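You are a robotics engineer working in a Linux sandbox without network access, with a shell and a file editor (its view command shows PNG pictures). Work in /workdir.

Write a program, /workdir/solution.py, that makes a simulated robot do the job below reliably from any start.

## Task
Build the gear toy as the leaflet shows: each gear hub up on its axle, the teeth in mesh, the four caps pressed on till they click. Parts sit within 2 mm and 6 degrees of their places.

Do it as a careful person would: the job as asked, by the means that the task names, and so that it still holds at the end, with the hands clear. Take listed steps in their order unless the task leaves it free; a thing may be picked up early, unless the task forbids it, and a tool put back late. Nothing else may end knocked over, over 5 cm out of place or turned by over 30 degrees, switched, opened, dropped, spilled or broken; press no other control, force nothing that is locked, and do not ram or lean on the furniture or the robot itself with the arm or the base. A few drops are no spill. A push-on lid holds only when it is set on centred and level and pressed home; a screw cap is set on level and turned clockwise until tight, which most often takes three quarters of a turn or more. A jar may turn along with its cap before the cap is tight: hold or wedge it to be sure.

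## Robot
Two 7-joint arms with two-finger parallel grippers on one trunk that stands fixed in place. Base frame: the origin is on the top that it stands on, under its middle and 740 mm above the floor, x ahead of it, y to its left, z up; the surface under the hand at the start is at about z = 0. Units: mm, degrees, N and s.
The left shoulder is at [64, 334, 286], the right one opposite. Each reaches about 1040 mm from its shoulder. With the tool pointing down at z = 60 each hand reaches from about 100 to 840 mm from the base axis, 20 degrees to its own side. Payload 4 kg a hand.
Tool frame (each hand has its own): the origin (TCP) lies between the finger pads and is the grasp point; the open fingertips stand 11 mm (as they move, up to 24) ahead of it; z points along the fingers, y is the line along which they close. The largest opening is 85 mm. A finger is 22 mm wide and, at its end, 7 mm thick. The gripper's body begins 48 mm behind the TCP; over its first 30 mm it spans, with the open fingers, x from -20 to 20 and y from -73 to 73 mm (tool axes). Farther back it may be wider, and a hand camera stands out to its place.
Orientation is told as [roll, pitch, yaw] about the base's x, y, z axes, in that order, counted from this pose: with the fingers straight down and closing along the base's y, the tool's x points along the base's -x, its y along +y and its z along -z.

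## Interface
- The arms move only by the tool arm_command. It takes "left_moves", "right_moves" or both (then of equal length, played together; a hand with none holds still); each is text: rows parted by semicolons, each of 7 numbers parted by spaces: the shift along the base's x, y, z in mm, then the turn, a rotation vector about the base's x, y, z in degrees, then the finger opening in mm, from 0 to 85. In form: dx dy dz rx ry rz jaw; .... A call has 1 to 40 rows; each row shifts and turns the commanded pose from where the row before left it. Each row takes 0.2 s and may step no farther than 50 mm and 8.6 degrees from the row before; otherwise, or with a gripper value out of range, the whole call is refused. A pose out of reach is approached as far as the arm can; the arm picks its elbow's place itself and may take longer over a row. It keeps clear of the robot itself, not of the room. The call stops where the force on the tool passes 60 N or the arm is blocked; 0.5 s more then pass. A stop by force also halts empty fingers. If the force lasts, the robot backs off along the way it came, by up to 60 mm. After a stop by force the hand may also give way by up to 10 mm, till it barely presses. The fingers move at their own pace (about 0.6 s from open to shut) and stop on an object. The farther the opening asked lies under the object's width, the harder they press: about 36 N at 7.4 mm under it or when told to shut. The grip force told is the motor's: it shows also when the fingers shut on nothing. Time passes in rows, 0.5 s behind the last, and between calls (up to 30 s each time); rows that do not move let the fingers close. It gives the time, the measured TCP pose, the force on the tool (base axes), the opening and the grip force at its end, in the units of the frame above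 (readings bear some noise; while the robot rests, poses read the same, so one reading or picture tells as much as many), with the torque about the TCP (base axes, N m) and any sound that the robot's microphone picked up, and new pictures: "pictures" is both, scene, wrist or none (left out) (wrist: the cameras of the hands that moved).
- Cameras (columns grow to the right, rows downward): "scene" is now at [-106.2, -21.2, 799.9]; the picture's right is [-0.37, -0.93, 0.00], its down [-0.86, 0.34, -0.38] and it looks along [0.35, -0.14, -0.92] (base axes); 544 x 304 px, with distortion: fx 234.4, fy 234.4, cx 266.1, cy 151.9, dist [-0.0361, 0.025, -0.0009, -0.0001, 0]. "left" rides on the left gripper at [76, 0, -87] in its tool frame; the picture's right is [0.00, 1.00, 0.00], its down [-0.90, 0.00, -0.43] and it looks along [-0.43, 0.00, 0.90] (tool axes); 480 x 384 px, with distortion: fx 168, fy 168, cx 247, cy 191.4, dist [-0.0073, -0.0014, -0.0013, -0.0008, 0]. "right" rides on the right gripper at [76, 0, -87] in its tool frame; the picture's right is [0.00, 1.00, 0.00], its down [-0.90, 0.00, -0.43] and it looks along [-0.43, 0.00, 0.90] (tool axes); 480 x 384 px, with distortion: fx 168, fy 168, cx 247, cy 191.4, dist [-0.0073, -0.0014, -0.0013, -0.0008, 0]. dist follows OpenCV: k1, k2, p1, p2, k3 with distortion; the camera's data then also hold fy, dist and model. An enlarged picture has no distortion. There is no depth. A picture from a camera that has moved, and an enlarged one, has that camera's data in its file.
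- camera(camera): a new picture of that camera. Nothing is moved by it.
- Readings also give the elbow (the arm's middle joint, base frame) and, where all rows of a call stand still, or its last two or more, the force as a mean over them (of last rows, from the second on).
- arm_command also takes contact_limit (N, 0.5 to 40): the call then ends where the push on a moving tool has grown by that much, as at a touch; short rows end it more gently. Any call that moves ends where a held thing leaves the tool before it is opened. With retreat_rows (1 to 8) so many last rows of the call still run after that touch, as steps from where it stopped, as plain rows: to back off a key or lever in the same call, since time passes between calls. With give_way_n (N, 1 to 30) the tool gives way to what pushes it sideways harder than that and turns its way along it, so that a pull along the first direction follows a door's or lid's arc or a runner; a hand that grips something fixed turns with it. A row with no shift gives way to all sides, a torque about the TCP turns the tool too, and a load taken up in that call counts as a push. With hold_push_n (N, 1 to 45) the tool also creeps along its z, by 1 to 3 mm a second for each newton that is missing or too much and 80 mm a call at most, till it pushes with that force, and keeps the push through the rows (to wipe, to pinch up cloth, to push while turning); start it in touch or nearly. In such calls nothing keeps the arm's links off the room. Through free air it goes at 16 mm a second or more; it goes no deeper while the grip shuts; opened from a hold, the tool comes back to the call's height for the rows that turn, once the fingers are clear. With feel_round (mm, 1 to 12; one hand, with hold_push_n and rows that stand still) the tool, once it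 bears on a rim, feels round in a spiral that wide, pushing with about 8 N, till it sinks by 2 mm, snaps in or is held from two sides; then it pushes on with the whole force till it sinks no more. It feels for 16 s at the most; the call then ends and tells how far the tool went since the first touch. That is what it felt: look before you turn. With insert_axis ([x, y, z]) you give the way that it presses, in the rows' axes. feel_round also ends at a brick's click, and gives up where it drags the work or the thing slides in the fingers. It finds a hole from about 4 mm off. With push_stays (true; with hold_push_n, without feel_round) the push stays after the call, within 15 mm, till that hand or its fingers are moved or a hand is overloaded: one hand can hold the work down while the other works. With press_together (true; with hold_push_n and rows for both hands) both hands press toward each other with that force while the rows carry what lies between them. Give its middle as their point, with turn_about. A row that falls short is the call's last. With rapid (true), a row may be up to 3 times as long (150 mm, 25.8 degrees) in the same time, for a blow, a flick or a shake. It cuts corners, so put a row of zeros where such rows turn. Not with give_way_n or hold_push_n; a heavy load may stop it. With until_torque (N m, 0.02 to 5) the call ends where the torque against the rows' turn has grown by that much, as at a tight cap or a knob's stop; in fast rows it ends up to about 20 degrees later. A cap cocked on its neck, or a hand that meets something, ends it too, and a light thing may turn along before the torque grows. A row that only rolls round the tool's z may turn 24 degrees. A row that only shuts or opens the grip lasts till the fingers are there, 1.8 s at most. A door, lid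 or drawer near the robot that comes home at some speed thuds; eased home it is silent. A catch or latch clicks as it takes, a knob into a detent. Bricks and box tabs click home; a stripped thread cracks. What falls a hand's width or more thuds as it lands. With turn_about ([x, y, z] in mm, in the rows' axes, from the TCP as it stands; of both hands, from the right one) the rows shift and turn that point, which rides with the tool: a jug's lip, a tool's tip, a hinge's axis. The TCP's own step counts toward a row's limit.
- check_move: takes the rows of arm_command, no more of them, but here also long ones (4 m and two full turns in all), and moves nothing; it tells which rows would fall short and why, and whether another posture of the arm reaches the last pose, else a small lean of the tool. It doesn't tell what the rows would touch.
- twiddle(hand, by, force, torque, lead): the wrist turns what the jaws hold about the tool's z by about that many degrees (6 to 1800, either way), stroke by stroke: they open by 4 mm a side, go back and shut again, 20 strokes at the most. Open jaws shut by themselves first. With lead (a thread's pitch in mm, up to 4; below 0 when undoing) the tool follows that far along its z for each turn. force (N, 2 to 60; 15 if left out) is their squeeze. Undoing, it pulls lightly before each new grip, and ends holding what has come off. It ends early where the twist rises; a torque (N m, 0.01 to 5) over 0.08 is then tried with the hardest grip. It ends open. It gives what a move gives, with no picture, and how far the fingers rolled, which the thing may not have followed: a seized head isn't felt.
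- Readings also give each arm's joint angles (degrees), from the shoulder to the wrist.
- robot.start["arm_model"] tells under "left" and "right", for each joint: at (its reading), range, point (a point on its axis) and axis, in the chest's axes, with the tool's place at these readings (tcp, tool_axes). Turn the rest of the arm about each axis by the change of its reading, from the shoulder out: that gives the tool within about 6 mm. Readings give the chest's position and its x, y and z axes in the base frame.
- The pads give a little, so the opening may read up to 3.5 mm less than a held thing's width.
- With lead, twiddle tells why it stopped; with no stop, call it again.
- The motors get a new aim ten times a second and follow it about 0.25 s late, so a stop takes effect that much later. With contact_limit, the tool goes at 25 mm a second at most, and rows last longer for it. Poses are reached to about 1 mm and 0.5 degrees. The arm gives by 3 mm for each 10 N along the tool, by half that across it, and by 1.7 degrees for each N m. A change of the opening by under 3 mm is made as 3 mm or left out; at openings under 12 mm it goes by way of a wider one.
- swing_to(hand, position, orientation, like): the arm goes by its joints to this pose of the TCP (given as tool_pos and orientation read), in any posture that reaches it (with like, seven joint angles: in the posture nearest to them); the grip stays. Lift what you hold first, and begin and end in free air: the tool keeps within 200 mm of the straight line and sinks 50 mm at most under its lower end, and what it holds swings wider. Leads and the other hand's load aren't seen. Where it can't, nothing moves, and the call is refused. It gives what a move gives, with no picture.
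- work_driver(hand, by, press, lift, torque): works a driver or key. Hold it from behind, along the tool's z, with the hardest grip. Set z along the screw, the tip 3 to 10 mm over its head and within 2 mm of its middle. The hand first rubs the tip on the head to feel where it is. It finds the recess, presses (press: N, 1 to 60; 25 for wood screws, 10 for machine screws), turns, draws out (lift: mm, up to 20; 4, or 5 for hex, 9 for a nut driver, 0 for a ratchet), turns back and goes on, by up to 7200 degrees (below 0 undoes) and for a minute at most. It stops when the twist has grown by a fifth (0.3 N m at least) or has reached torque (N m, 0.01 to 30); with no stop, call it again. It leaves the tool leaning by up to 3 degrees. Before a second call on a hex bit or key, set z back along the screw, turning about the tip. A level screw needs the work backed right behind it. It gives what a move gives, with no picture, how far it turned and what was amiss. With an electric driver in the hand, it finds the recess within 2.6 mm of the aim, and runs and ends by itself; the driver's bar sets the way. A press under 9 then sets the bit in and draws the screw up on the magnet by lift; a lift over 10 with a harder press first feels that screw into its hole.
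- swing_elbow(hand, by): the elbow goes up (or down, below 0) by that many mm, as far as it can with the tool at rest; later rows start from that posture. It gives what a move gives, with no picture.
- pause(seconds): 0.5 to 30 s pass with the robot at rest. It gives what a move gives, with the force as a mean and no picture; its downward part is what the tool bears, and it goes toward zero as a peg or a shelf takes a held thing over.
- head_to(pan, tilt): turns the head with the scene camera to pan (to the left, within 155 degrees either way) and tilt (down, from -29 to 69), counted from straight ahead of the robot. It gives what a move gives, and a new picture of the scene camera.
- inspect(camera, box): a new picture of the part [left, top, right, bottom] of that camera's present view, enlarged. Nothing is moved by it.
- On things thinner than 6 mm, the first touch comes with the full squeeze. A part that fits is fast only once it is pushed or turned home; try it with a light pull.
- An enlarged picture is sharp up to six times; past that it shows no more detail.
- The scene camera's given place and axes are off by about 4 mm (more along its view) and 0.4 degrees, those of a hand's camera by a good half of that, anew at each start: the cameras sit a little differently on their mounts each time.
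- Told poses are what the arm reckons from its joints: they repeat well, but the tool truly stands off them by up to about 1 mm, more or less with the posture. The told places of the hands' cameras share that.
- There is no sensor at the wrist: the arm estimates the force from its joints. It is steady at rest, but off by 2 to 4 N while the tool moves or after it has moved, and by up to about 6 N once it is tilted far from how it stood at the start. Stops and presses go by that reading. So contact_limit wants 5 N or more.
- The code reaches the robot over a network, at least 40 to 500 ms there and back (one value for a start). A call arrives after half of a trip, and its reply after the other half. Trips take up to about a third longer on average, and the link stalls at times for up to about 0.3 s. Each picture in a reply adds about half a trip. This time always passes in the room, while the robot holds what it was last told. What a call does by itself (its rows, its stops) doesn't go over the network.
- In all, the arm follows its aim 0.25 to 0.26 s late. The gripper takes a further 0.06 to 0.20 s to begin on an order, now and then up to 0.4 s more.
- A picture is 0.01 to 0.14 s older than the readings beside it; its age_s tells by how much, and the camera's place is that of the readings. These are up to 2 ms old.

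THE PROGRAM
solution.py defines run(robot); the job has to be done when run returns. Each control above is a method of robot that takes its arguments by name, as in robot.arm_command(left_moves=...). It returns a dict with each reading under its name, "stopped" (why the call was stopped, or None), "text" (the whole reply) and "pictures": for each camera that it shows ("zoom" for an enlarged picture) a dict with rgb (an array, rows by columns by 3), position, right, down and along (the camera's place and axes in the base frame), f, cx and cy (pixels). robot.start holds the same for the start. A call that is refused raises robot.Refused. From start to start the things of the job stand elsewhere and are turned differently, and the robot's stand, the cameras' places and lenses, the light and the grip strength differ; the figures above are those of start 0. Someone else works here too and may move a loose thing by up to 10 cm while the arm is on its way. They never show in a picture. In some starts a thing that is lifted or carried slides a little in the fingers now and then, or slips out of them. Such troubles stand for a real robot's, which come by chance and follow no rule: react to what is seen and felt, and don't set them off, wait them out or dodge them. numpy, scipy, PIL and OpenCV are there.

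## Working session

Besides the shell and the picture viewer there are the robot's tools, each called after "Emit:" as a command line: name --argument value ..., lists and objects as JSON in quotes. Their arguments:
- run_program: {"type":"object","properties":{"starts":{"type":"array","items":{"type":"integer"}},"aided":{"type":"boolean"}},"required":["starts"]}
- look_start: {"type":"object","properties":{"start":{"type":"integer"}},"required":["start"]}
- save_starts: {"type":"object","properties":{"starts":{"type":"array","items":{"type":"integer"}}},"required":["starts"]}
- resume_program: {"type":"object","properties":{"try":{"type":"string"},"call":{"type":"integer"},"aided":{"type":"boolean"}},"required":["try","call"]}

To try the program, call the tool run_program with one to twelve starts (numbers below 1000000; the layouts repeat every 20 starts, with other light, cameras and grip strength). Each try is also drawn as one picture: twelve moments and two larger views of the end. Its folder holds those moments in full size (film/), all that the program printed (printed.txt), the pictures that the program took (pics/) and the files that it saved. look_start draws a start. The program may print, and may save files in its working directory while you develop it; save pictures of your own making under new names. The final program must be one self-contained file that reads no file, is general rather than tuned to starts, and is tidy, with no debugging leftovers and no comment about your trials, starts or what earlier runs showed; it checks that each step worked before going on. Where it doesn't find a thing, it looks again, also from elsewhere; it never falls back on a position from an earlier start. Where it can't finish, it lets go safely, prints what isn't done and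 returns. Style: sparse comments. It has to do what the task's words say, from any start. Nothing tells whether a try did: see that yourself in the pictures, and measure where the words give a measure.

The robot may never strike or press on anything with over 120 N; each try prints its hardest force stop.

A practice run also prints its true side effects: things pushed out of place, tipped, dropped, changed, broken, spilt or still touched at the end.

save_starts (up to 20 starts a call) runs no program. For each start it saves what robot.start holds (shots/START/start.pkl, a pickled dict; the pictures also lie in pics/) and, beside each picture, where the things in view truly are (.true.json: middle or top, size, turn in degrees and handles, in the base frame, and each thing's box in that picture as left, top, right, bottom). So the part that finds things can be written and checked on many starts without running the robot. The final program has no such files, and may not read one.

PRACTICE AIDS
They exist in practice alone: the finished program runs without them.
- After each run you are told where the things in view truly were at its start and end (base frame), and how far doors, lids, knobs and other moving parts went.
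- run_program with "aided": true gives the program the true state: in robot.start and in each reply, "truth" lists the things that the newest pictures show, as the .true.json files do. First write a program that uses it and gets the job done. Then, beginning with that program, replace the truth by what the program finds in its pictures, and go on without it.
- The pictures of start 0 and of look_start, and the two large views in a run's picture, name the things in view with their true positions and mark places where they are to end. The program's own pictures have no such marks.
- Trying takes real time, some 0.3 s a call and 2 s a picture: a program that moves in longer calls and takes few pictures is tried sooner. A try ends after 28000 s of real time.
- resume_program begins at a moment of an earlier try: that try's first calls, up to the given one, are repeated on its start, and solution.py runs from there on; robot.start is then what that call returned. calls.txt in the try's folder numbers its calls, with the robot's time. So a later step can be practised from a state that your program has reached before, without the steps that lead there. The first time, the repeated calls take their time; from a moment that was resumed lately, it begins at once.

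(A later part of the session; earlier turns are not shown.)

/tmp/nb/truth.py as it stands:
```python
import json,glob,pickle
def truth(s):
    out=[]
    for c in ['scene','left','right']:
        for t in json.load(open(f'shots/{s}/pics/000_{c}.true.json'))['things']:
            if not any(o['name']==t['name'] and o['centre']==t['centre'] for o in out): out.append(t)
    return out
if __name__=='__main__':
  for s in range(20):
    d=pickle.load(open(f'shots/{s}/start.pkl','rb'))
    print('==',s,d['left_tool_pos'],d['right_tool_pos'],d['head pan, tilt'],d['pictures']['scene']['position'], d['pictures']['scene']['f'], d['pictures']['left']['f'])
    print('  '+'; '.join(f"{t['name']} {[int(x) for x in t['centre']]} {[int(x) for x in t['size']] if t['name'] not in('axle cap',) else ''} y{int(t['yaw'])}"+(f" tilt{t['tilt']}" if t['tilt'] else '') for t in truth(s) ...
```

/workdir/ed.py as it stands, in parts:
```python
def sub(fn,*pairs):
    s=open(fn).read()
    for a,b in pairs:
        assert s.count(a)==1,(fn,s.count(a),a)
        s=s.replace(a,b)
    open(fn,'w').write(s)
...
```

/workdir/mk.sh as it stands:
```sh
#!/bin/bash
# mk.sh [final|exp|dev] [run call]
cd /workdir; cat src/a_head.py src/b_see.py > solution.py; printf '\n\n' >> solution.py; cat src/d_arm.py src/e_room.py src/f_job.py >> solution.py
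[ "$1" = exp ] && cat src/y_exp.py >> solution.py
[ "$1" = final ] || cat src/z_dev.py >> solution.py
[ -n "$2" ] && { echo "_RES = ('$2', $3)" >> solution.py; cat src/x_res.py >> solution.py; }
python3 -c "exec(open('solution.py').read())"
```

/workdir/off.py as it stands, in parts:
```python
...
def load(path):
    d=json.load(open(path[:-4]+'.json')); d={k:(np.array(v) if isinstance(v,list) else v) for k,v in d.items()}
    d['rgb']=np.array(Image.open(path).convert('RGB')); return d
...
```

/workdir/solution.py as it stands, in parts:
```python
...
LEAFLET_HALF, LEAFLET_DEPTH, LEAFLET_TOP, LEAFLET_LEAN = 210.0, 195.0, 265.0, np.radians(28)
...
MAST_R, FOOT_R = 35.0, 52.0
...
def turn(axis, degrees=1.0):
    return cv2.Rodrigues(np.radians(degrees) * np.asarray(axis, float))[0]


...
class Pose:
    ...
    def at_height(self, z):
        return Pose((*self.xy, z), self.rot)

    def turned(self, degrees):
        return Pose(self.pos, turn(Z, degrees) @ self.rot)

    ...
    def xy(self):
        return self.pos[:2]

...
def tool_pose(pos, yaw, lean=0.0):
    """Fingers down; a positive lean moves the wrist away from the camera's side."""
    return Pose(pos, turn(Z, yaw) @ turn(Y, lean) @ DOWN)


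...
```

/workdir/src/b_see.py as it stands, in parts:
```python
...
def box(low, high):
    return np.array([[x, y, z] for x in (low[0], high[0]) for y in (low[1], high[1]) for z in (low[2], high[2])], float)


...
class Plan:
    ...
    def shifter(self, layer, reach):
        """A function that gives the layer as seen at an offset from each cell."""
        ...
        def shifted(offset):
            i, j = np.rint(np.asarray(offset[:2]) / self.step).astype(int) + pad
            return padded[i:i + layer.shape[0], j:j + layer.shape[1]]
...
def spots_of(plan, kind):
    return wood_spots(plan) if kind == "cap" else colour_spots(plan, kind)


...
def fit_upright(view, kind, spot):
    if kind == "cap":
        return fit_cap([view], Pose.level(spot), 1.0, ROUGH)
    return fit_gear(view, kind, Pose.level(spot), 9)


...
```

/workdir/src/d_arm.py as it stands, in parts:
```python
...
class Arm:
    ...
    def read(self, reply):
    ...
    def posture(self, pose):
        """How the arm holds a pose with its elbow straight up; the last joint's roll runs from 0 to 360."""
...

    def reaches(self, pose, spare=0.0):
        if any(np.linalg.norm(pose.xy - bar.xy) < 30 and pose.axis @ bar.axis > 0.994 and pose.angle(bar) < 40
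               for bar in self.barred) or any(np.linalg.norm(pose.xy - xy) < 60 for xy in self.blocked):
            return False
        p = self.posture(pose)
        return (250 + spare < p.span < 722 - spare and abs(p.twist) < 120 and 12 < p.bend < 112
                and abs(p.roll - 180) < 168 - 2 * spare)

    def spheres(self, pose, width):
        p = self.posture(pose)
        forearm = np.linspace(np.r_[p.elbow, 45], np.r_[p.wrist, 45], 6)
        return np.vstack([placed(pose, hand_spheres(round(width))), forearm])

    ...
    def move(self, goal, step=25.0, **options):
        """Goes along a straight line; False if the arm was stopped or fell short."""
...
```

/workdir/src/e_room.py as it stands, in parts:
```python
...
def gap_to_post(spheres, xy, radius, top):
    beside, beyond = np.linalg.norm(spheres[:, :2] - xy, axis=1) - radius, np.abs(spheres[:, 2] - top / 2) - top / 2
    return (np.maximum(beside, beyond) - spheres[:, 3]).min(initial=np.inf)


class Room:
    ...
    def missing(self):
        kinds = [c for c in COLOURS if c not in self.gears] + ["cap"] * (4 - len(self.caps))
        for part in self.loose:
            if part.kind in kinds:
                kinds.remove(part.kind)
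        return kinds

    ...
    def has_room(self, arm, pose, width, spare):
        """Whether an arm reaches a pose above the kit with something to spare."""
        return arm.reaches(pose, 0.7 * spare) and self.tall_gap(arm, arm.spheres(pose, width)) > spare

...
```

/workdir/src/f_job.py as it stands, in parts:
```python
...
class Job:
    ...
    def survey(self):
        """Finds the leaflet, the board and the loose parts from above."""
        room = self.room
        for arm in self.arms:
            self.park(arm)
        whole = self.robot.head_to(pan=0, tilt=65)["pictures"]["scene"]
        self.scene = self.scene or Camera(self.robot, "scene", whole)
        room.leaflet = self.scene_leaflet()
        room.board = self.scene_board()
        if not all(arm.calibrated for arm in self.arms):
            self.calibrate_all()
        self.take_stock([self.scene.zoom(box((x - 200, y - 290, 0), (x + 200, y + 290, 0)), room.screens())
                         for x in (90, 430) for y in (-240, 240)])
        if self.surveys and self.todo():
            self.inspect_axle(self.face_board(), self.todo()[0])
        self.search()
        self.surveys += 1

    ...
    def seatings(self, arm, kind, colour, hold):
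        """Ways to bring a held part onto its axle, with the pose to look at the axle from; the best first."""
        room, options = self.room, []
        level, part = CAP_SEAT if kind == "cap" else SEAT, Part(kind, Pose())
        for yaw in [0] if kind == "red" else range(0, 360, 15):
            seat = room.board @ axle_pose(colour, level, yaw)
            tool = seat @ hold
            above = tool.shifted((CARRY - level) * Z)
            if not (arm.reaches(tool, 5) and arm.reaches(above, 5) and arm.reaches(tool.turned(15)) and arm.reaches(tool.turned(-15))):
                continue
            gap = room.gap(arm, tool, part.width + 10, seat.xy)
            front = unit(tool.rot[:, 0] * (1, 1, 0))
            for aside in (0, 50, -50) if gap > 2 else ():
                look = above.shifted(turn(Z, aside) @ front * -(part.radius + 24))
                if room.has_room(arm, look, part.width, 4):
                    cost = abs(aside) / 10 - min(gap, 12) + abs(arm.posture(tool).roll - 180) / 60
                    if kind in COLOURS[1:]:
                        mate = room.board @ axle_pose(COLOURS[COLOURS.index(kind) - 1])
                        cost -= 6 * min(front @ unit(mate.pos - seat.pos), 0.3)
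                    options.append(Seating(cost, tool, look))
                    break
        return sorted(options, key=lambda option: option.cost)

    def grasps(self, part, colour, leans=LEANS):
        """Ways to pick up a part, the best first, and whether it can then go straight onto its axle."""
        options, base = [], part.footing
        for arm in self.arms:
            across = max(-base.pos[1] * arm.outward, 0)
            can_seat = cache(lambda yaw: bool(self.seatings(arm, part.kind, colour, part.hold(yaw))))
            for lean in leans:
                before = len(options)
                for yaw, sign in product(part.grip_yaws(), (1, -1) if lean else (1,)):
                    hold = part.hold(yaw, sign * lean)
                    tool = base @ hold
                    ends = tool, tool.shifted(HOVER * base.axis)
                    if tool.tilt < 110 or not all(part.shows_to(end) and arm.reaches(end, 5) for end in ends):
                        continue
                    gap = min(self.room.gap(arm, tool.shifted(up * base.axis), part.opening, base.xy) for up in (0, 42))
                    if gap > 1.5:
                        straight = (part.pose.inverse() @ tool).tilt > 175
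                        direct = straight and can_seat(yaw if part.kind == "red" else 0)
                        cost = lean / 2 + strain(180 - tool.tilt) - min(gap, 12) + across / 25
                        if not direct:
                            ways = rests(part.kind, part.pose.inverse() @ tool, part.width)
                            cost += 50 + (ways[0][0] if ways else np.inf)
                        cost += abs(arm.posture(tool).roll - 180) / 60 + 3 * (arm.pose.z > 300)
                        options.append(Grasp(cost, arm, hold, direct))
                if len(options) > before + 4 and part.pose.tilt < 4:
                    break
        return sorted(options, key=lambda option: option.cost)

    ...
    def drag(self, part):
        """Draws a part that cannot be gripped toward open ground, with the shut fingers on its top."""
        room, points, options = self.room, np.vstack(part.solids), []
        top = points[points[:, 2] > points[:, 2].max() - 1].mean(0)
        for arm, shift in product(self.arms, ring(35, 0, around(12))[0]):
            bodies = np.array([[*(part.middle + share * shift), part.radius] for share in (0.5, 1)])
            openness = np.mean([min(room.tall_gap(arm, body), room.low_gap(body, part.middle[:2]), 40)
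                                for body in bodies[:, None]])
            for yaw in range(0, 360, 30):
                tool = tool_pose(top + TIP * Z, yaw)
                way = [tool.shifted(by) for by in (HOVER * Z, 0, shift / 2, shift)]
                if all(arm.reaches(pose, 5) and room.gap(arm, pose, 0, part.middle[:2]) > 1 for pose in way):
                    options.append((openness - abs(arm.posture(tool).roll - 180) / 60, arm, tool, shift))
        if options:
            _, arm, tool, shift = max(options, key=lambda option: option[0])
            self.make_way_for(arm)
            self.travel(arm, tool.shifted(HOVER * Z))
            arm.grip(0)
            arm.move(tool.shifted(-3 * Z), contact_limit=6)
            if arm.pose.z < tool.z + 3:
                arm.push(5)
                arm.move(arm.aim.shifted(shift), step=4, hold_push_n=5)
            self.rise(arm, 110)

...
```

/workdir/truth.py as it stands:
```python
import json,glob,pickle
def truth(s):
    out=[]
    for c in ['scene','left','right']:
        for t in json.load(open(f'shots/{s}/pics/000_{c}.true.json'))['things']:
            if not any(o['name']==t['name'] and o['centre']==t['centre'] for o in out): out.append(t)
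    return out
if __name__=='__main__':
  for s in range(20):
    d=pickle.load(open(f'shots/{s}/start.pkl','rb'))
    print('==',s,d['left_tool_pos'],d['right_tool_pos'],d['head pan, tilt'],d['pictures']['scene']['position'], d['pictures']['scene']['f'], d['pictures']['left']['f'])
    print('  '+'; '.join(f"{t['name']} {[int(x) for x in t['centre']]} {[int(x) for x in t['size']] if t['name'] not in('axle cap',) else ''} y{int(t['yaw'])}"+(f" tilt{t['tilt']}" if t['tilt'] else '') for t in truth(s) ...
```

```bash
cd /workdir && ls runs/030_start76/film; python3 - <<'E'
from PIL import Image; import glob
for f in sorted(glob.glob('runs/030_start76/film/*'))[-3:]: print(f,Image.open(f).size)
print(Image.open('runs/030_start76/pics/011_scene.png').size); print(open('runs/030_start76/pics/011_scene.json').read()[:500])
E
```

```text
00_0s.png
01_32s.png
02_62s.png
03_92s.png
04_123s.png
05_162s.png
06_226s.png
07_284s.png
08_352s.png
09_438s.png
10_533s.png
11_632s.png
runs/030_start76/film/09_438s.png (640, 400)
runs/030_start76/film/10_533s.png (640, 400)
runs/030_start76/film/11_632s.png (640, 400)
(544, 304)
{"position": [-98.9, 0.0, 802.6], "right": [-0.0004, -1.0, 0.0], "down": [-0.907, 0.0004, -0.4211], "along": [0.4211, -0.0002, -0.907], "f": 199.6, "cx": 266.1, "cy": 151.9, "fy": 199.5, "dist": [-0.0361, 0.025, -0.0009, -0.0001, 0], "model": "radial", "age_s": 0.028}
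```

```bash
cd /workdir && cat > moved.py <<'E'
"""how far the leaflet (and the neighbours' things) shifted between the first head picture and the last film frame, in scene px (1 px ~ 4.5 mm)"""
import sys,glob,cv2,numpy as np
from truth import truth
for run in sys.argv[1:]:
    s=int(run.split('start')[1].strip('/'))
    fs=[f for f in sorted(glob.glob(run+'/pics/*_scene.png')) if '000_' not in f]
    if not fs: continue
    import json; c=json.load(open(fs[0][:-3]+'json'))
    a=cv2.imread(fs[0],0); b=cv2.imread(sorted(glob.glob(run+'/film/*'))[-1],0)
    rows=np.where(b[:,300:340].mean(1)>12)[0]; h=round(640*304/544); top=(400-h)//2
    b=cv2.resize(b[top:top+h],(544,304),interpolation=cv2.INTER_AREA)
    def proj(p):
        d=np.array(p)-c['position']; return (d@c['right'])/(d@c['along'])*c['f']+c['cx'],(d@c['down'])/(d@c['along'])*c['f']+c['cy']
    out=[]
    for t in truth(s%20):
        if t['name']=='leaflet' and abs(t['centre'][1])<300 or t['name']=='top plate':
            u,v=map(int,proj(np.array(t['centre'])-((50,0,40) if t['name']=='leaflet' else (0,0,0)))); w,hh=(32,14) if t['name']=='leaflet' else (12,10)
            m=cv2.matchTemplate(b[v-hh-25:v+hh+25,u-w-25:u+w+25],a[v-hh:v+hh,u-w:u+w],cv2.TM_CCOEFF_NORMED)
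            _,q,_,(x,y)=cv2.minMaxLoc(m)
            if max(abs(x-25),abs(y-25))>1 or q<0.6: out.append(f"{t['name']} {x-25},{y-25} q{q:.2f}")
    if out: print(run.split('/')[-1],out)
print('checked',len(sys.argv)-1)
E
python3 moved.py runs/01[5-9]* runs/02* runs/03*
```

```text
020_start45 ['leaflet -25,2 q0.88']
028_start10 ['leaflet -7,3 q0.67']
030_start76 ['leaflet -10,-4 q0.93']
checked 59
```

```bash
cd /workdir && ./mk.sh final && awk 'length>120{print FILENAME":"FNR": "length": "$0}' src/[a-f]_*.py; python3 -m pyflakes solution.py 2>&1 | head; python3 - <<'E'
import re,ast
s=open('/workdir/solution.py').read(); t=ast.parse(s); names=set()
for n in ast.walk(t):
    if isinstance(n,(ast.FunctionDef,ast.ClassDef)): names.add(n.name)
    elif isinstance(n,ast.Name) and isinstance(n.ctx,ast.Store): names.add(n.id)
    elif isinstance(n,ast.Attribute) and isinstance(n.ctx,ast.Store): names.add(n.attr)
    elif isinstance(n,ast.alias): names.add(n.asname or n.name)
    elif isinstance(n,ast.arg): names.add(n.arg)
print([n for n in names if len(re.findall(r'\b'+n+r'\b',s))<2]); print(len(s.split('\n')))
E
```

```text
src/b_see.py:470: 121:     light, printed = (plan.shifter(layer, 290) for layer in (grey, np.minimum(ndi.uniform_filter(detail, 25) / 0.04, 1)))
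src/e_room.py:174: 127:         top = box((LEAFLET_TOP * np.tan(LEAFLET_LEAN), -LEAFLET_HALF, LEAFLET_TOP), (LEAFLET_DEPTH, LEAFLET_HALF, LEAFLET_TOP))
src/e_room.py:183: 124:             gaps += [gap_to_post(spheres, shoulder, FOOT_R, 330), gap_to_post(spheres[z > 100], shoulder, FOOT_R + 15, 345)]
src/f_job.py:132: 125:             found += [(kind, fit_upright(view, kind, spot)) for kind in set(room.missing()) for spot in spots_of(plan, kind)]
src/f_job.py:149: 125:                         options.append((back + abs(arm.posture(pose).roll - 180) / 10 - arm.outward * xy[1] / 10, arm, pose))
src/f_job.py:269: 123:         result = least_squares(residuals, guess, loss="soft_l1", f_scale=0.5, x_scale=np.r_[1, 1, 1, .2, .2, .2, 1, 1, .2])
src/f_job.py:348: 135:             if not (arm.reaches(tool, 5) and arm.reaches(above, 5) and arm.reaches(tool.turned(15)) and arm.reaches(tool.turned(-15))):
src/f_job.py:532: 121:         """The turn nearest to its present one at which the held gear's teeth fit between those of the gear before it."""
src/f_job.py:615: 121:         if arm.move(tool.at_height(arm.aim.z), contact_limit=10) and not arm.move(tool.shifted(-3 * Z), contact_limit=6):
src/f_job.py:623: 121:         """Looks at the crank; if it does not point along the board as in the leaflet, turns the red gear toward that."""
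python3.13: No module named pyflakes
['__matmul__', 'run']
1803
```

```bash
cd /workdir && python3 - <<'E'
from ed import *
sub('src/b_see.py',('''    light, printed = (plan.shifter(layer, 290) for layer in (grey, np.minimum(ndi.uniform_filter(detail, 25) / 0.04, 1)))
''','''    light, printed = plan.shifter(grey, 290), plan.shifter(np.minimum(ndi.uniform_filter(detail, 25) / 0.04, 1), 290)
'''))
sub('src/e_room.py',('''        top = box((LEAFLET_TOP * np.tan(LEAFLET_LEAN), -LEAFLET_HALF, LEAFLET_TOP), (LEAFLET_DEPTH, LEAFLET_HALF, LEAFLET_TOP))
''','''        ridge = LEAFLET_TOP * np.tan(LEAFLET_LEAN)
        top = box((ridge, -LEAFLET_HALF, LEAFLET_TOP), (LEAFLET_DEPTH, LEAFLET_HALF, LEAFLET_TOP))
'''),('''            gaps += [gap_to_post(spheres, shoulder, FOOT_R, 330), gap_to_post(spheres[z > 100], shoulder, FOOT_R + 15, 345)]
''','''            gaps.append(gap_to_post(spheres, shoulder, FOOT_R, 330))
            gaps.append(gap_to_post(spheres[z > 100], shoulder, FOOT_R + 15, 345))
'''))
sub('src/f_job.py',('''            found += [(kind, fit_upright(view, kind, spot)) for kind in set(room.missing()) for spot in spots_of(plan, kind)]
''','''            for kind in set(room.missing()):
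                found += [(kind, fit_upright(view, kind, spot)) for spot in spots_of(plan, kind)]
'''),('''        for arm in self.arms:
            for yaw in range(0, 360, 30):
                for back in (40, 80, 130):
                    pose = tool_pose(np.r_[xy, 170] - turn(Z, yaw)[:, 0] * back, yaw)
                    if self.room.has_room(arm, pose, 85, 12):
                        options.append((back + abs(arm.posture(pose).roll - 180) / 10 - arm.outward * xy[1] / 10, arm, pose))
''','''        for arm, yaw, back in product(self.arms, range(0, 360, 30), (40, 80, 130)):
            pose = tool_pose(np.r_[xy, 170] - turn(Z, yaw)[:, 0] * back, yaw)
            if self.room.has_room(arm, pose, 85, 12):
                options.append((back + arm.wound(pose) / 10 - arm.outward * xy[1] / 10, arm, pose))
'''),('''        result = least_squares(residuals, guess, loss="soft_l1", f_scale=0.5, x_scale=np.r_[1, 1, 1, .2, .2, .2, 1, 1, .2])
''','''        scales = np.array([1, 1, 1, 0.2, 0.2, 0.2, 1, 1, 0.2])
        result = least_squares(residuals, guess, loss="soft_l1", f_scale=0.5, x_scale=scales)
'''),('''            if not (arm.reaches(tool, 5) and arm.reaches(above, 5) and arm.reaches(tool.turned(15)) and arm.reaches(tool.turned(-15))):
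                continue
''','''            if not all(map(arm.reaches, (tool, above, tool.turned(15), tool.turned(-15)), (5, 5, 0, 0))):
                continue
'''),('''        """The turn nearest to its present one at which the held gear's teeth fit between those of the gear before it."""''','''        """The nearest turn at which the held gear's teeth fit between those of the gear before it."""'''),
('''        if arm.move(tool.at_height(arm.aim.z), contact_limit=10) and not arm.move(tool.shifted(-3 * Z), contact_limit=6):
''','''        above = arm.move(tool.at_height(arm.aim.z), contact_limit=10)
        if above and not arm.move(tool.shifted(-3 * Z), contact_limit=6):
'''),('''        """Looks at the crank; if it does not point along the board as in the leaflet, turns the red gear toward that."""''','''        """Whether the crank points along the board as in the leaflet; if not, turns the red gear toward that."""'''),
('abs(aside) / 10 - min(gap, 12) + abs(arm.posture(tool).roll - 180) / 60','abs(aside) / 10 - min(gap, 12) + arm.wound(tool) / 60'),
('cost += abs(arm.posture(tool).roll - 180) / 60 + 3','cost += arm.wound(tool) / 60 + 3'),
('(openness - abs(arm.posture(tool).roll - 180) / 60, arm','(openness - arm.wound(tool) / 60, arm'))
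sub('src/d_arm.py',('''    def reaches(self, pose, spare=0.0):''','''    def wound(self, pose):
        """How far the last joint is from the middle of its range."""
        return abs(self.posture(pose).roll - 180)

    def reaches(self, pose, spare=0.0):'''))
E
./mk.sh final; awk 'length>120' solution.py | wc -l; ./mk.sh dev; python3 cover.py | grep -c . ; cp -r src src_v7
```

```text
0
20
```

Emit:
run_program --starts '[76,45,80,81,82,83,84,85,86,87,88,89]'

```text
start 76: the program ran to its end; ended at 627 s after 429 calls; force stops 0; side effects: none; picture: runs/031_start76/film.png
truly, at the start (base frame, mm): gear board middle [278.0, 54.0, 26.0], turned -88.0 degrees; red gear middle [148.0, -17.0, 17.0], turned -101.0 degrees; yellow gear middle [84.0, 104.0, 10.0], turned 108.0 degrees; blue gear middle [93.0, 219.0, 10.0], turned 137.0 degrees; green gear middle [259.0, 341.0, 10.0], turned 133.0 degrees; axle cap middle [284.0, 247.0, 9.0], turned 31.0 degrees; axle cap middle [389.0, 24.0, 9.0], turned 132.0 degrees; axle cap middle [143.0, 128.0, 9.0], turned 1.0 degrees; axle cap middle [233.0, -197.0, 9.0], turned 94.0 degrees; leaflet middle [529.0, 50.0, 133.0], turned -90.0 degrees; top plate middle [275.0, 535.0, 24.0], turned -86.0 degrees; lantern rib middle [310.0, 673.0, 75.0], turned -90.0 degrees
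truly, at the end (base frame, mm): gear board middle [278.0, 54.0, 26.0], turned -88.0 degrees; red gear middle [270.0, 114.0, 39.0], turned -87.0 degrees; yellow gear middle [300.0, 70.0, 32.0], turned -2.0 degrees; blue gear middle [273.0, 30.0, 32.0], turned 135.0 degrees; green gear middle [302.0, -15.0, 32.0], turned -164.0 degrees; axle cap middle [273.0, 30.0, 52.0], turned 30.0 degrees; axle cap middle [300.0, 71.0, 52.0], turned -162.0 degrees; axle cap middle [270.0, 114.0, 52.0], turned 27.0 degrees; axle cap middle [302.0, -15.0, 52.0], turned 107.0 degrees; lantern rib middle [310.0, 673.0, 75.0], turned -90.0 degrees; top plate middle [275.0, 535.0, 24.0], turned -86.0 degrees; leaflet middle [529.0, 850.0, 133.0], turned -90.0 degrees
Setback: the part on the red gear's axle is not seen seated
Setback: the part on the red gear's axle is not seen seated
Setback: the part on the red gear's axle is not seen seated
The toy is built.
calls 429 time 627.2 cpu 23

start 45: the program ran to its end; ended at 705 s after 463 calls; force stops 0; side effects: none; picture: runs/031_start45/film.png
truly, at the start (base frame, mm): gear board middle [220.0, 140.0, 26.0], turned 179.0 degrees; red gear middle [423.0, -306.0, 17.0], turned -53.0 degrees; yellow gear middle [14.0, -136.0, 10.0], turned -47.0 degrees; blue gear middle [223.0, -3.0, 10.0], turned 65.0 degrees; green gear middle [325.0, -26.0, 10.0], turned 175.0 degrees; axle cap middle [263.0, 353.0, 9.0], turned -6.0 degrees; axle cap middle [250.0, 269.0, 9.0], turned -180.0 degrees; axle cap middle [285.0, -172.0, 9.0], turned -131.0 degrees; axle cap middle [139.0, -317.0, 9.0], turned 2.0 degrees; leaflet middle [529.0, 40.0, 133.0], turned -91.0 degrees
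truly, at the end (base frame, mm): gear board middle [220.0, 140.0, 26.0], turned 179.0 degrees; red gear middle [281.0, 144.0, 39.0], turned 179.0 degrees; yellow gear middle [235.0, 117.0, 32.0], turned -67.0 degrees; blue gear middle [196.0, 146.0, 32.0], turned -15.0 degrees; green gear middle [150.0, 121.0, 32.0], turned 171.0 degrees; axle cap middle [235.0, 117.0, 52.0], turned -29.0 degrees; axle cap middle [281.0, 144.0, 52.0], turned 119.0 degrees; axle cap middle [196.0, 146.0, 52.0], turned 40.0 degrees; axle cap middle [150.0, 120.0, 52.0], turned 75.0 degrees; lantern rib middle [310.0, 623.0, 75.0], turned -90.0 degrees; lantern rib middle [265.0, 623.0, 75.0], turned -90.0 degrees; lantern rib middle [220.0, 623.0, 75.0], turned -90.0 degrees; leaflet middle [529.0, 800.0, 133.0], turned -90.0 degrees; top plate middle [275.0, 485.0, 24.0], turned -86.0 degrees; lantern base middle [235.0, 800.0, 78.0], turned -90.0 degrees
The toy is built.
calls 463 time 704.5 cpu 23

start 80: the program ran to its end; ended at 616 s after 355 calls; force stops 0; side effects: none; picture: runs/031_start80/film.png
truly, at the start (base frame, mm): gear board middle [294.0, -111.0, 26.0], turned -87.0 degrees; red gear middle [419.0, -17.0, 17.0], turned -172.0 degrees; yellow gear middle [261.0, -468.0, 10.0], turned 150.0 degrees; blue gear middle [324.0, 120.0, 10.0], turned -165.0 degrees; green gear middle [212.0, 144.0, 10.0], turned -110.0 degrees; axle cap middle [289.0, 256.0, 9.0], turned -174.0 degrees; axle cap middle [423.0, -90.0, 9.0], turned -97.0 degrees; axle cap middle [164.0, -368.0, 9.0], turned 70.0 degrees; axle cap middle [122.0, -125.0, 9.0], turned -82.0 degrees; leaflet middle [579.0, -100.0, 133.0], turned -90.0 degrees
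truly, at the end (base frame, mm): gear board middle [294.0, -110.0, 26.0], turned -88.0 degrees; red gear middle [286.0, -50.0, 39.0], turned -88.0 degrees; yellow gear middle [315.0, -94.0, 32.0], turned -116.0 degrees; blue gear middle [290.0, -135.0, 32.0], turned -50.0 degrees; green gear middle [318.0, -180.0, 32.0], turned -36.0 degrees; axle cap middle [318.0, -179.0, 52.0], turned 140.0 degrees; axle cap middle [286.0, -50.0, 52.0], turned -35.0 degrees; axle cap middle [289.0, -135.0, 52.0], turned 73.0 degrees; axle cap middle [316.0, -94.0, 52.0], turned -67.0 degrees; lantern rib middle [360.0, 523.0, 75.0], turned -90.0 degrees; lantern rib middle [315.0, 523.0, 75.0], turned -90.0 degrees; lantern rib middle [270.0, 523.0, 75.0], turned -90.0 degrees; leaflet middle [579.0, 700.0, 133.0], turned -90.0 degrees; lantern base middle [285.0, 700.0, 78.0], turned -90.0 degrees; top plate middle [325.0, 385.0, 24.0], turned -86.0 degrees
The toy is built.
calls 355 time 616.0 cpu 13

start 81: the program ran to its end; ended at 539 s after 301 calls; force stops 0; side effects: none; picture: runs/031_start81/film.png
truly, at the start (base frame, mm): gear board middle [291.0, 27.0, 26.0], turned -103.0 degrees; red gear middle [381.0, -167.0, 17.0], turned 22.0 degrees; yellow gear middle [152.0, -163.0, 10.0], turned 114.0 degrees; blue gear middle [250.0, 281.0, 10.0], turned -66.0 degrees; green gear middle [484.0, 184.0, 10.0], turned 74.0 degrees; axle cap middle [422.0, 142.0, 9.0], turned 1.0 degrees; axle cap middle [241.0, 185.0, 9.0], turned 128.0 degrees; axle cap middle [484.0, 39.0, 9.0], turned -177.0 degrees; axle cap middle [300.0, -188.0, 9.0], turned 88.0 degrees; leaflet middle [629.0, 50.0, 133.0], turned -90.0 degrees; top plate middle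 [375.0, 535.0, 24.0], turned -86.0 degrees
truly, at the end (base frame, mm): gear board middle [292.0, 28.0, 26.0], turned -103.0 degrees; red gear middle [300.0, 88.0, 39.0], turned -103.0 degrees; yellow gear middle [317.0, 38.0, 32.0], turned -45.0 degrees; blue gear middle [281.0, 6.0, 32.0], turned -69.0 degrees; green gear middle [296.0, -44.0, 32.0], turned -157.0 degrees; axle cap middle [317.0, 38.0, 52.0], turned 3.0 degrees; axle cap middle [300.0, 88.0, 52.0], turned 134.0 degrees; axle cap middle [296.0, -45.0, 52.0], turned 146.0 degrees; axle cap middle [281.0, 6.0, 52.0], turned 76.0 degrees; lantern rib middle [410.0, 673.0, 75.0], turned -90.0 degrees; lantern rib middle [365.0, 673.0, 75.0], turned -90.0 degrees; lantern rib middle [320.0, 673.0, 75.0], turned -90.0 degrees; top plate middle [375.0, 535.0, 24.0], turned -86.0 degrees; white base middle [311.0, -825.0, 18.0], turned -92.0 degrees; lantern base middle [335.0, 850.0, 78.0], turned -90.0 degrees; leaflet middle [629.0, 850.0, 133.0], turned -90.0 degrees
The toy is built.
calls 301 time 538.7 cpu 12

start 82: the program ran to its end; ended at 541 s after 294 calls; force stops 0; side effects: none; picture: runs/031_start82/film.png
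truly, at the start (base frame, mm): gear board middle [280.0, 51.0, 26.0], turned -177.0 degrees; red gear middle [197.0, -237.0, 17.0], turned -108.0 degrees; yellow gear middle [308.0, -208.0, 10.0], turned -49.0 degrees; blue gear middle [251.0, 251.0, 10.0], turned -15.0 degrees; green gear middle [382.0, 261.0, 10.0], turned 53.0 degrees; axle cap middle [481.0, 305.0, 9.0], turned 165.0 degrees; axle cap middle [383.0, 406.0, 9.0], turned 140.0 degrees; axle cap middle [393.0, -300.0, 9.0], turned -7.0 degrees; axle cap middle [307.0, -73.0, 9.0], turned 43.0 degrees; leaflet middle [550.0, -37.0, 133.0], turned -90.0 degrees; top plate middle [325.0, 535.0, 24.0], turned -86.0 degrees; lantern rib middle [360.0, 673.0, 75.0], turned -90.0 degrees; lantern rib middle [315.0, 673.0, 75.0], turned -90.0 degrees; lantern rib middle [270.0, 673.0, 75.0], turned -90.0 degrees
truly, at the end (base frame, mm): gear board middle [280.0, 50.0, 26.0], turned -177.0 degrees; red gear middle [340.0, 59.0, 39.0], turned -177.0 degrees; yellow gear middle [298.0, 30.0, 32.0], turned 47.0 degrees; blue gear middle [257.0, 55.0, 32.0], turned -105.0 degrees; green gear middle [212.0, 26.0, 32.0], turned 107.0 degrees; axle cap middle [297.0, 29.0, 52.0], turned 179.0 degrees; axle cap middle [256.0, 55.0, 52.0], turned 67.0 degrees; axle cap middle [212.0, 26.0, 52.0], turned 53.0 degrees; axle cap middle [341.0, 60.0, 52.0], turned 107.0 degrees; lantern rib middle [360.0, 673.0, 75.0], turned -90.0 degrees; lantern rib middle [315.0, 673.0, 75.0], turned -90.0 degrees; lantern rib middle [270.0, 673.0, 75.0], turned -90.0 degrees; top plate middle [325.0, 535.0, 24.0], turned -86.0 degrees; leaflet middle [579.0, 850.0, 133.0], turned -90.0 degrees; white base middle [261.0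, -825.0, 18.0], turned -92.0 degrees; lantern base middle [285.0, 850.0, 78.0], turned -90.0 degrees
The toy is built.
calls 294 time 541.0 cpu 12

start 83: the program ran to its end; ended at 406 s after 286 calls; force stops 0; side effects: none; picture: runs/031_start83/film.png
truly, at the start (base frame, mm): gear board middle [215.0, -42.0, 26.0], turned 124.0 degrees; red gear middle [381.0, -197.0, 17.0], turned 177.0 degrees; yellow gear middle [258.0, -231.0, 10.0], turned 43.0 degrees; blue gear middle [402.0, 95.0, 10.0], turned 124.0 degrees; green gear middle [275.0, 218.0, 10.0], turned -123.0 degrees; axle cap middle [144.0, 130.0, 9.0], turned -167.0 degrees; axle cap middle [174.0, 172.0, 9.0], turned 0.0 degrees; axle cap middle [412.0, -10.0, 9.0], turned -68.0 degrees; axle cap middle [461.0, -263.0, 9.0], turned 134.0 degrees; leaflet middle [573.0, 23.0, 133.0], turned -90.0 degrees
truly, at the end (base frame, mm): gear board middle [214.0, -42.0, 26.0], turned 124.0 degrees; red gear middle [253.0, -89.0, 39.0], turned 124.0 degrees; yellow gear middle [205.0, -68.0, 32.0], turned 101.0 degrees; blue gear middle [205.0, -19.0, 32.0], turned 82.0 degrees; green gear middle [158.0, 4.0, 32.0], turned 137.0 degrees; axle cap middle [205.0, -68.0, 52.0], turned 138.0 degrees; axle cap middle [205.0, -19.0, 52.0], turned -8.0 degrees; axle cap middle [253.0, -89.0, 52.0], turned 11.0 degrees; axle cap middle [158.0, 4.0, 52.0], turned -166.0 degrees; lantern rib middle [360.0, 623.0, 75.0], turned -90.0 degrees; lantern rib middle [315.0, 623.0, 75.0], turned -90.0 degrees; lantern rib middle [270.0, 623.0, 75.0], turned -90.0 degrees; top plate middle [325.0, 485.0, 24.0], turned -86.0 degrees; leaflet middle [579.0, 800.0, 133.0], turned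 -90.0 degrees
The toy is built.
calls 286 time 406.0 cpu 11

start 84: the program ran to its end; ended at 536 s after 299 calls; force stops 0; side effects: none; picture: runs/031_start84/film.png
truly, at the start (base frame, mm): gear board middle [330.0, 67.0, 26.0], turned 179.0 degrees; red gear middle [415.0, -122.0, 17.0], turned -25.0 degrees; yellow gear middle [214.0, -329.0, 10.0], turned -66.0 degrees; blue gear middle [261.0, 220.0, 10.0], turned 69.0 degrees; green gear middle [470.0, 355.0, 10.0], turned 3.0 degrees; axle cap middle [488.0, -46.0, 9.0], turned 29.0 degrees; axle cap middle [338.0, 211.0, 9.0], turned 21.0 degrees; axle cap middle [422.0, -228.0, 9.0], turned -101.0 degrees; axle cap middle [356.0, -286.0, 9.0], turned 73.0 degrees; leaflet middle [620.0, 43.0, 133.0], turned -89.0 degrees; top plate middle [375.0, 535.0, 24.0], turned -86.0 degrees
truly, at the end (base frame, mm): gear board middle [330.0, 66.0, 26.0], turned 179.0 degrees; red gear middle [391.0, 71.0, 39.0], turned 179.0 degrees; yellow gear middle [346.0, 44.0, 32.0], turned 44.0 degrees; blue gear middle [306.0, 72.0, 32.0], turned -15.0 degrees; green gear middle [260.0, 46.0, 32.0], turned 36.0 degrees; axle cap middle [345.0, 43.0, 52.0], turned 107.0 degrees; axle cap middle [391.0, 71.0, 52.0], turned 35.0 degrees; axle cap middle [306.0, 72.0, 52.0], turned -28.0 degrees; axle cap middle [260.0, 46.0, 52.0], turned 121.0 degrees; lantern rib middle [410.0, 673.0, 75.0], turned -90.0 degrees; lantern rib middle [365.0, 673.0, 75.0], turned -90.0 degrees; lantern rib middle [320.0, 673.0, 75.0], turned -90.0 degrees; top plate middle [375.0, 535.0, 24.0], turned -86.0 degrees; white base middle [311.0, -825.0, 18.0], turned -92.0 degrees; leaflet middle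 [629.0, 850.0, 133.0], turned -90.0 degrees; lantern base middle [335.0, 850.0, 78.0], turned -90.0 degrees
The toy is built.
calls 299 time 535.7 cpu 17

start 85: the program ran to its end; ended at 617 s after 384 calls; force stops 0; side effects: none; picture: runs/031_start85/film.png
truly, at the start (base frame, mm): gear board middle [220.0, 140.0, 26.0], turned 179.0 degrees; red gear middle [423.0, -306.0, 17.0], turned -53.0 degrees; yellow gear middle [14.0, -136.0, 10.0], turned -47.0 degrees; blue gear middle [223.0, -3.0, 10.0], turned 65.0 degrees; green gear middle [325.0, -26.0, 10.0], turned 175.0 degrees; axle cap middle [263.0, 353.0, 9.0], turned -6.0 degrees; axle cap middle [250.0, 269.0, 9.0], turned -180.0 degrees; axle cap middle [285.0, -172.0, 9.0], turned -131.0 degrees; axle cap middle [139.0, -317.0, 9.0], turned 2.0 degrees; leaflet middle [529.0, 40.0, 133.0], turned -91.0 degrees
truly, at the end (base frame, mm): gear board middle [220.0, 140.0, 26.0], turned 179.0 degrees; red gear middle [281.0, 145.0, 39.0], turned 179.0 degrees; yellow gear middle [236.0, 118.0, 32.0], turned -67.0 degrees; blue gear middle [197.0, 146.0, 32.0], turned -15.0 degrees; green gear middle [150.0, 120.0, 32.0], turned 171.0 degrees; axle cap middle [236.0, 118.0, 52.0], turned -28.0 degrees; axle cap middle [281.0, 145.0, 52.0], turned 119.0 degrees; axle cap middle [197.0, 146.0, 52.0], turned -85.0 degrees; axle cap middle [150.0, 121.0, 52.0], turned 31.0 degrees; lantern rib middle [310.0, 623.0, 75.0], turned -90.0 degrees; lantern rib middle [265.0, 623.0, 75.0], turned -90.0 degrees; lantern rib middle [220.0, 623.0, 75.0], turned -90.0 degrees; leaflet middle [529.0, 800.0, 133.0], turned -90.0 degrees; top plate middle [275.0, 485.0, 24.0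], turned -86.0 degrees; lantern base middle [235.0, 800.0, 78.0], turned -90.0 degrees
The toy is built.
calls 384 time 616.8 cpu 17

start 86: the program ran to its end; ended at 481 s after 315 calls; force stops 0; side effects: none; picture: runs/031_start86/film.png
truly, at the start (base frame, mm): gear board middle [249.0, -30.0, 26.0], turned -8.0 degrees; red gear middle [453.0, -59.0, 17.0], turned 149.0 degrees; yellow gear middle [477.0, -163.0, 10.0], turned 131.0 degrees; blue gear middle [551.0, 276.0, 10.0], turned 102.0 degrees; green gear middle [431.0, 125.0, 10.0], turned -148.0 degrees; axle cap middle [453.0, 231.0, 9.0], turned -54.0 degrees; axle cap middle [386.0, 307.0, 9.0], turned 40.0 degrees; axle cap middle [295.0, -361.0, 9.0], turned 51.0 degrees; axle cap middle [322.0, -274.0, 9.0], turned -36.0 degrees; leaflet middle [629.0, -50.0, 133.0], turned -90.0 degrees; top plate middle [375.0, 435.0, 24.0], turned -86.0 degrees; lantern rib middle [410.0, 573.0, 75.0], turned -90.0 degrees; lantern rib middle [365.0, 573.0, 75.0], turned -90.0 degrees
truly, at the end (base frame, mm): gear board middle [248.0, -30.0, 26.0], turned -8.0 degrees; red gear middle [188.0, -27.0, 39.0], turned -8.0 degrees; yellow gear middle [236.0, -6.0, 32.0], turned -61.0 degrees; blue gear middle [271.0, -39.0, 32.0], turned -88.0 degrees; green gear middle [320.0, -19.0, 32.0], turned 97.0 degrees; axle cap middle [236.0, -6.0, 52.0], turned -152.0 degrees; axle cap middle [320.0, -19.0, 52.0], turned -14.0 degrees; axle cap middle [271.0, -39.0, 52.0], turned 106.0 degrees; axle cap middle [188.0, -27.0, 52.0], turned 12.0 degrees; lantern rib middle [410.0, 573.0, 75.0], turned -90.0 degrees; lantern rib middle [365.0, 573.0, 75.0], turned -90.0 degrees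; lantern rib middle [320.0, 573.0, 75.0], turned -90.0 degrees; top plate middle [375.0, 435.0, 24.0], turned -86.0 degrees; leaflet middle [629.0, 750.0, 133.0], turned -90.0 degrees; lantern base middle [335.0, 750.0, 78.0], turned -90.0 degrees
The toy is built.
calls 315 time 480.8 cpu 12

start 87: the program ran to its end; ended at 435 s after 299 calls; force stops 0; side effects: none; picture: runs/031_start87/film.png
truly, at the start (base frame, mm): gear board middle [366.0, 103.0, 26.0], turned -91.0 degrees; red gear middle [229.0, -46.0, 17.0], turned 178.0 degrees; yellow gear middle [492.0, -161.0, 10.0], turned -145.0 degrees; blue gear middle [235.0, 173.0, 10.0], turned 94.0 degrees; green gear middle [336.0, 309.0, 10.0], turned -170.0 degrees; axle cap middle [384.0, 443.0, 9.0], turned 85.0 degrees; axle cap middle [229.0, 294.0, 9.0], turned -78.0 degrees; axle cap middle [488.0, 156.0, 9.0], turned 114.0 degrees; axle cap middle [330.0, -205.0, 9.0], turned -91.0 degrees; leaflet middle [629.0, 100.0, 133.0], turned -90.0 degrees; top plate middle [375.0, 585.0, 24.0], turned -86.0 degrees
truly, at the end (base frame, mm): gear board middle [367.0, 104.0, 26.0], turned -91.0 degrees; red gear middle [362.0, 165.0, 39.0], turned -91.0 degrees; yellow gear middle [389.0, 120.0, 32.0], turned -33.0 degrees; blue gear middle [360.0, 81.0, 32.0], turned 93.0 degrees; green gear middle [386.0, 35.0, 32.0], turned -121.0 degrees; axle cap middle [386.0, 34.0, 52.0], turned 28.0 degrees; axle cap middle [389.0, 120.0, 52.0], turned -50.0 degrees; axle cap middle [362.0, 165.0, 52.0], turned 67.0 degrees; axle cap middle [361.0, 81.0, 52.0], turned -66.0 degrees; lantern rib middle [410.0, 723.0, 75.0], turned -90.0 degrees; lantern rib middle [365.0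, 723.0, 75.0], turned -90.0 degrees; lantern rib middle [320.0, 723.0, 75.0], turned -90.0 degrees; top plate middle [375.0, 585.0, 24.0], turned -86.0 degrees; white base middle [311.0, -775.0, 18.0], turned -92.0 degrees; white base middle [219.0, -775.0, 18.0], turned -88.0 degrees
The toy is built.
calls 299 time 435.0 cpu 12

start 88: the program ran to its end; ended at 632 s after 319 calls; force stops 0; side effects: none; picture: runs/031_start88/film.png
truly, at the start (base frame, mm): gear board middle [179.0, 75.0, 26.0], turned -65.0 degrees; red gear middle [394.0, 9.0, 17.0], turned 123.0 degrees; yellow gear middle [392.0, -126.0, 10.0], turned 163.0 degrees; blue gear middle [266.0, 288.0, 10.0], turned 19.0 degrees; green gear middle [373.0, 144.0, 10.0], turned -118.0 degrees; axle cap middle [117.0, 264.0, 9.0], turned -70.0 degrees; axle cap middle [385.0, 269.0, 9.0], turned 55.0 degrees; axle cap middle [364.0, -380.0, 9.0], turned -34.0 degrees; axle cap middle [245.0, -262.0, 9.0], turned -114.0 degrees; leaflet middle [579.0, -4.0, 133.0], turned -90.0 degrees; top plate middle [325.0, 485.0, 24.0], turned -86.0 degrees; lantern rib middle [360.0, 623.0, 75.0], turned -90.0 degrees; lantern rib middle [315.0, 623.0, 75.0], turned -90.0 degrees; lantern rib middle [270.0, 623.0, 75.0], turned -90.0 degrees
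truly, at the end (base frame, mm): gear board middle [179.0, 76.0, 26.0], turned -66.0 degrees; red gear middle [148.0, 129.0, 39.0], turned -66.0 degrees; yellow gear middle [192.0, 100.0, 32.0], turned -91.0 degrees; blue gear middle [184.0, 53.0, 32.0], turned 44.0 degrees; green gear middle [226.0, 21.0, 32.0], turned 60.0 degrees; axle cap middle [148.0, 129.0, 52.0], turned -32.0 degrees; axle cap middle [192.0, 100.0, 52.0], turned 20.0 degrees; axle cap middle [226.0, 21.0, 52.0], turned 34.0 degrees; axle cap middle [183.0, 52.0, 52.0], turned -120.0 degrees; lantern rib middle [360.0, 623.0, 75.0], turned -90.0 degrees; lantern rib middle [315.0, 623.0, 75.0], turned -90.0 degrees; lantern rib middle [270.0, 623.0, 75.0], turned -90.0 degrees; top plate middle [325.0, 485.0, 24.0], turned -86.0 degrees; leaflet middle [579.0, 800.0, 133.0], turned -90.0 degrees
The toy is built.
calls 319 time 632.0 cpu 12

start 89: the program ran to its end; ended at 497 s after 298 calls; force stops 0; side effects: none; picture: runs/031_start89/film.png
truly, at the start (base frame, mm): gear board middle [201.0, 61.0, 26.0], turned 32.0 degrees; red gear middle [441.0, -173.0, 17.0], turned -116.0 degrees; yellow gear middle [311.0, -125.0, 10.0], turned -117.0 degrees; blue gear middle [495.0, 345.0, 10.0], turned 104.0 degrees; green gear middle [465.0, 59.0, 10.0], turned -84.0 degrees; axle cap middle [432.0, 231.0, 9.0], turned -171.0 degrees; axle cap middle [392.0, 126.0, 9.0], turned -15.0 degrees; axle cap middle [350.0, -213.0, 9.0], turned -100.0 degrees; axle cap middle [182.0, -133.0, 9.0], turned -114.0 degrees; leaflet middle [631.0, 65.0, 133.0], turned -91.0 degrees
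truly, at the end (base frame, mm): gear board middle [201.0, 60.0, 26.0], turned 32.0 degrees; red gear middle [153.0, 23.0, 39.0], turned 32.0 degrees; yellow gear middle [176.0, 70.0, 32.0], turned 146.0 degrees; blue gear middle [224.0, 68.0, 32.0], turned -49.0 degrees; green gear middle [249.0, 115.0, 32.0], turned -154.0 degrees; axle cap middle [224.0, 68.0, 52.0], turned 148.0 degrees; axle cap middle [176.0, 70.0, 52.0], turned -72.0 degrees; axle cap middle [249.0, 115.0, 52.0], turned -44.0 degrees; axle cap middle [153.0, 23.0, 52.0], turned 174.0 degrees; lantern rib middle [410.0, 673.0, 75.0], turned -90.0 degrees; lantern rib middle [365.0, 673.0, 75.0], turned -90.0 degrees; lantern rib middle [320.0, 673.0, 75.0], turned -90.0 degrees; top plate middle [375.0, 535.0, 24.0], turned -86.0 degrees; white base middle [311.0, -825.0, 18.0], turned -92.0 degrees; leaflet middle [629.0, 850.0, 133.0], turned -90.0 degrees
The toy is built.
calls 298 time 497.0 cpu 17
```

```bash
cd /workdir && python3 audit.py runs/031*; python3 moved.py runs/031*; python3 summ.py runs/031_start76 runs/031_start45 | cut -c1-400
```

```text
031_start45 464 found no way×1
031_start76 430 FORCE #243a:44N@z66 #330a:46N@z83 | > press_cap×4
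031_start80 356 
031_start81 302 
031_start82 295 
031_start83 287 
031_start84 300 
031_start85 385 found no way×1
031_start86 316 
031_start87 300 
031_start88 320 
031_start89 299 
checked 12
== runs/031_start76
S
 #41 red: id1.00 c R(0.99 -0.09 0.32 31.63) 25.0 R(0.99 z47.3 y-88) 0.5 => z22.8 y-88 1.00
 #70 yel: id1.00 c DOWN L(1.00 1.78 0.11 33.15) id1.00 c L(1.00 -0.58 0.05 31.71) 24.8 L(1.00 z46.9 y-112) 0.1 => z22.7 y-85 1.00
 #127 blu: id1.00 c DOWN R(1.00 2.13 0.38 32.83) id1.00 c R(0.98 -1.03 0.35 31.72) 25.1 R(0.98 z46.9 y-16) 0.4 => z23.0 y-93 0.99
 #183 gre: id1.00 c R(0.99 -0.08 0.37 32.02) 24.6 R(1.00 z46.9 y40) 4.9 R(0.98 z30.1 y30) 0.6 => z22.9 y-97 1.00 cap 52.46 0.30
 #219 cap: id1.00 c R(0.94 0.05 0.37 26.04) 3.8 -3.0 -3.3 -3.7 SNAP => z22.9 y-88 1.00 cap 44.05 1.00 PRESS => z22.9 y-88 1.00 cap 44.06 1.00 => z22.7 y-88 1.00 cap 43.85 0.97 S PRESS => z22.6 y-88 1.00 cap 43.78 1.00 => z22.9 y-88 1.00 cap 43.96 0.95 S PRESS => z22.9 y-88 1.00 cap 44.03 1.00 => z22.8 y-88 1.00 cap 43.90 0.98 S PRESS => z22.8 y-88 1.00 cap 43.87 1.00
 #334 cap: id0.98 c R(0.97 -0.41 0.40 26.65) 4.0 -1.4 -4.0 SNAP -4.3 => z22.9 y-86 0.95 cap 43.51 0.95
 #364 cap: id1.00 c R(1.00 -0.29 0.40 26.10) 3.9 -1.2 SNAP -3.7 => z23.0 y-92 0.97 cap 43.90 1.00
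 #392 cap: id1.00 c L(0.97 -0.04 0.12 26.09) 3.5 SNAP -1.6 => z22.5 y-96 0.97 cap 43.41 1.00
 CRANK => z22.3 y-87 1.00
== runs/031_start45
S
 #40 red: id0.99 c R(0.99 0.08 0.14 31.93) 25.4 R(0.99 z47.4 y179) 0.3 => z22.8 y179 1.00
 #71 yel: ! the right arm found no way id1.00 c DOWN R(1.00 4.39 0.11 33.85) id1.00 c R(0.97 -0.69 0.16 32.13) 25.3 R(1.00 z47.5 y-21) 0.3 => z22.8 y-177 1.00
 #124 blu: id1.00 c R(0.99 -0.25 0.13 32.03) 24.8 R(0.99 z46.9 y-72) 0.5 => z22.9 y175 0.98
 #155 gre: id1.00 c R(0.97 -0.08 0.14 31.85) 25.4 R(0.97 z47.3 y-9) 0.1 => z22.5 y171 1.00 cap 47.88 0.20
 #186 cap: id0.98 c R(0.97 -0.13 0.12 26.00) 2.6 SNAP 0.2 => z22.9 y179 1.00 cap 44.16 1.00
 #213 cap: id0.98 c DOWN L(0.94 1.34 0.28 26.93) id1.00 c L(1.00 -0.19 0.34 27.68) 7.2 3.0 SNAP -0.6 => z22.9 y-178 0.92 cap 43.45 0.98
 #266 cap: id1.00 c DOWN L(0.97 0.03 0.32 26.37) id0.98 c R(0.28 0.28 0.00 26.31) R(0.27 0.28 0.00 26.31) DOWN R(0.22 0.28 0.00 26.31) id(1.00 z8.69 [-88.71   5.1 ]) id(1.00 z9.06 [-85.62  21.21]) c DOWN R(1.00 -5.38 0.18 24.57) id0.98 c R(1.00 -0.13 0.18 26.08) 3.2 SNAP -0.2 => z23.1 y174 0.98 cap 43.90 1.00
 #372 cap: id1.00 c DOWN L(1.00 6.16 0.31 28.60) id0.97 c R(0.28 0.37 0.00 25.49) R(0.34 0.37 0.00 25.49) DOWN R(0.32 0.37 0.00 25.49) id0.98 c R(0.91 -0.34 0.16 26.66) 3.2 SNAP -0.5 => z22.7 y171 0.96 cap 43.80 1.00
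 CRANK => z23.0 y179 1.00
```

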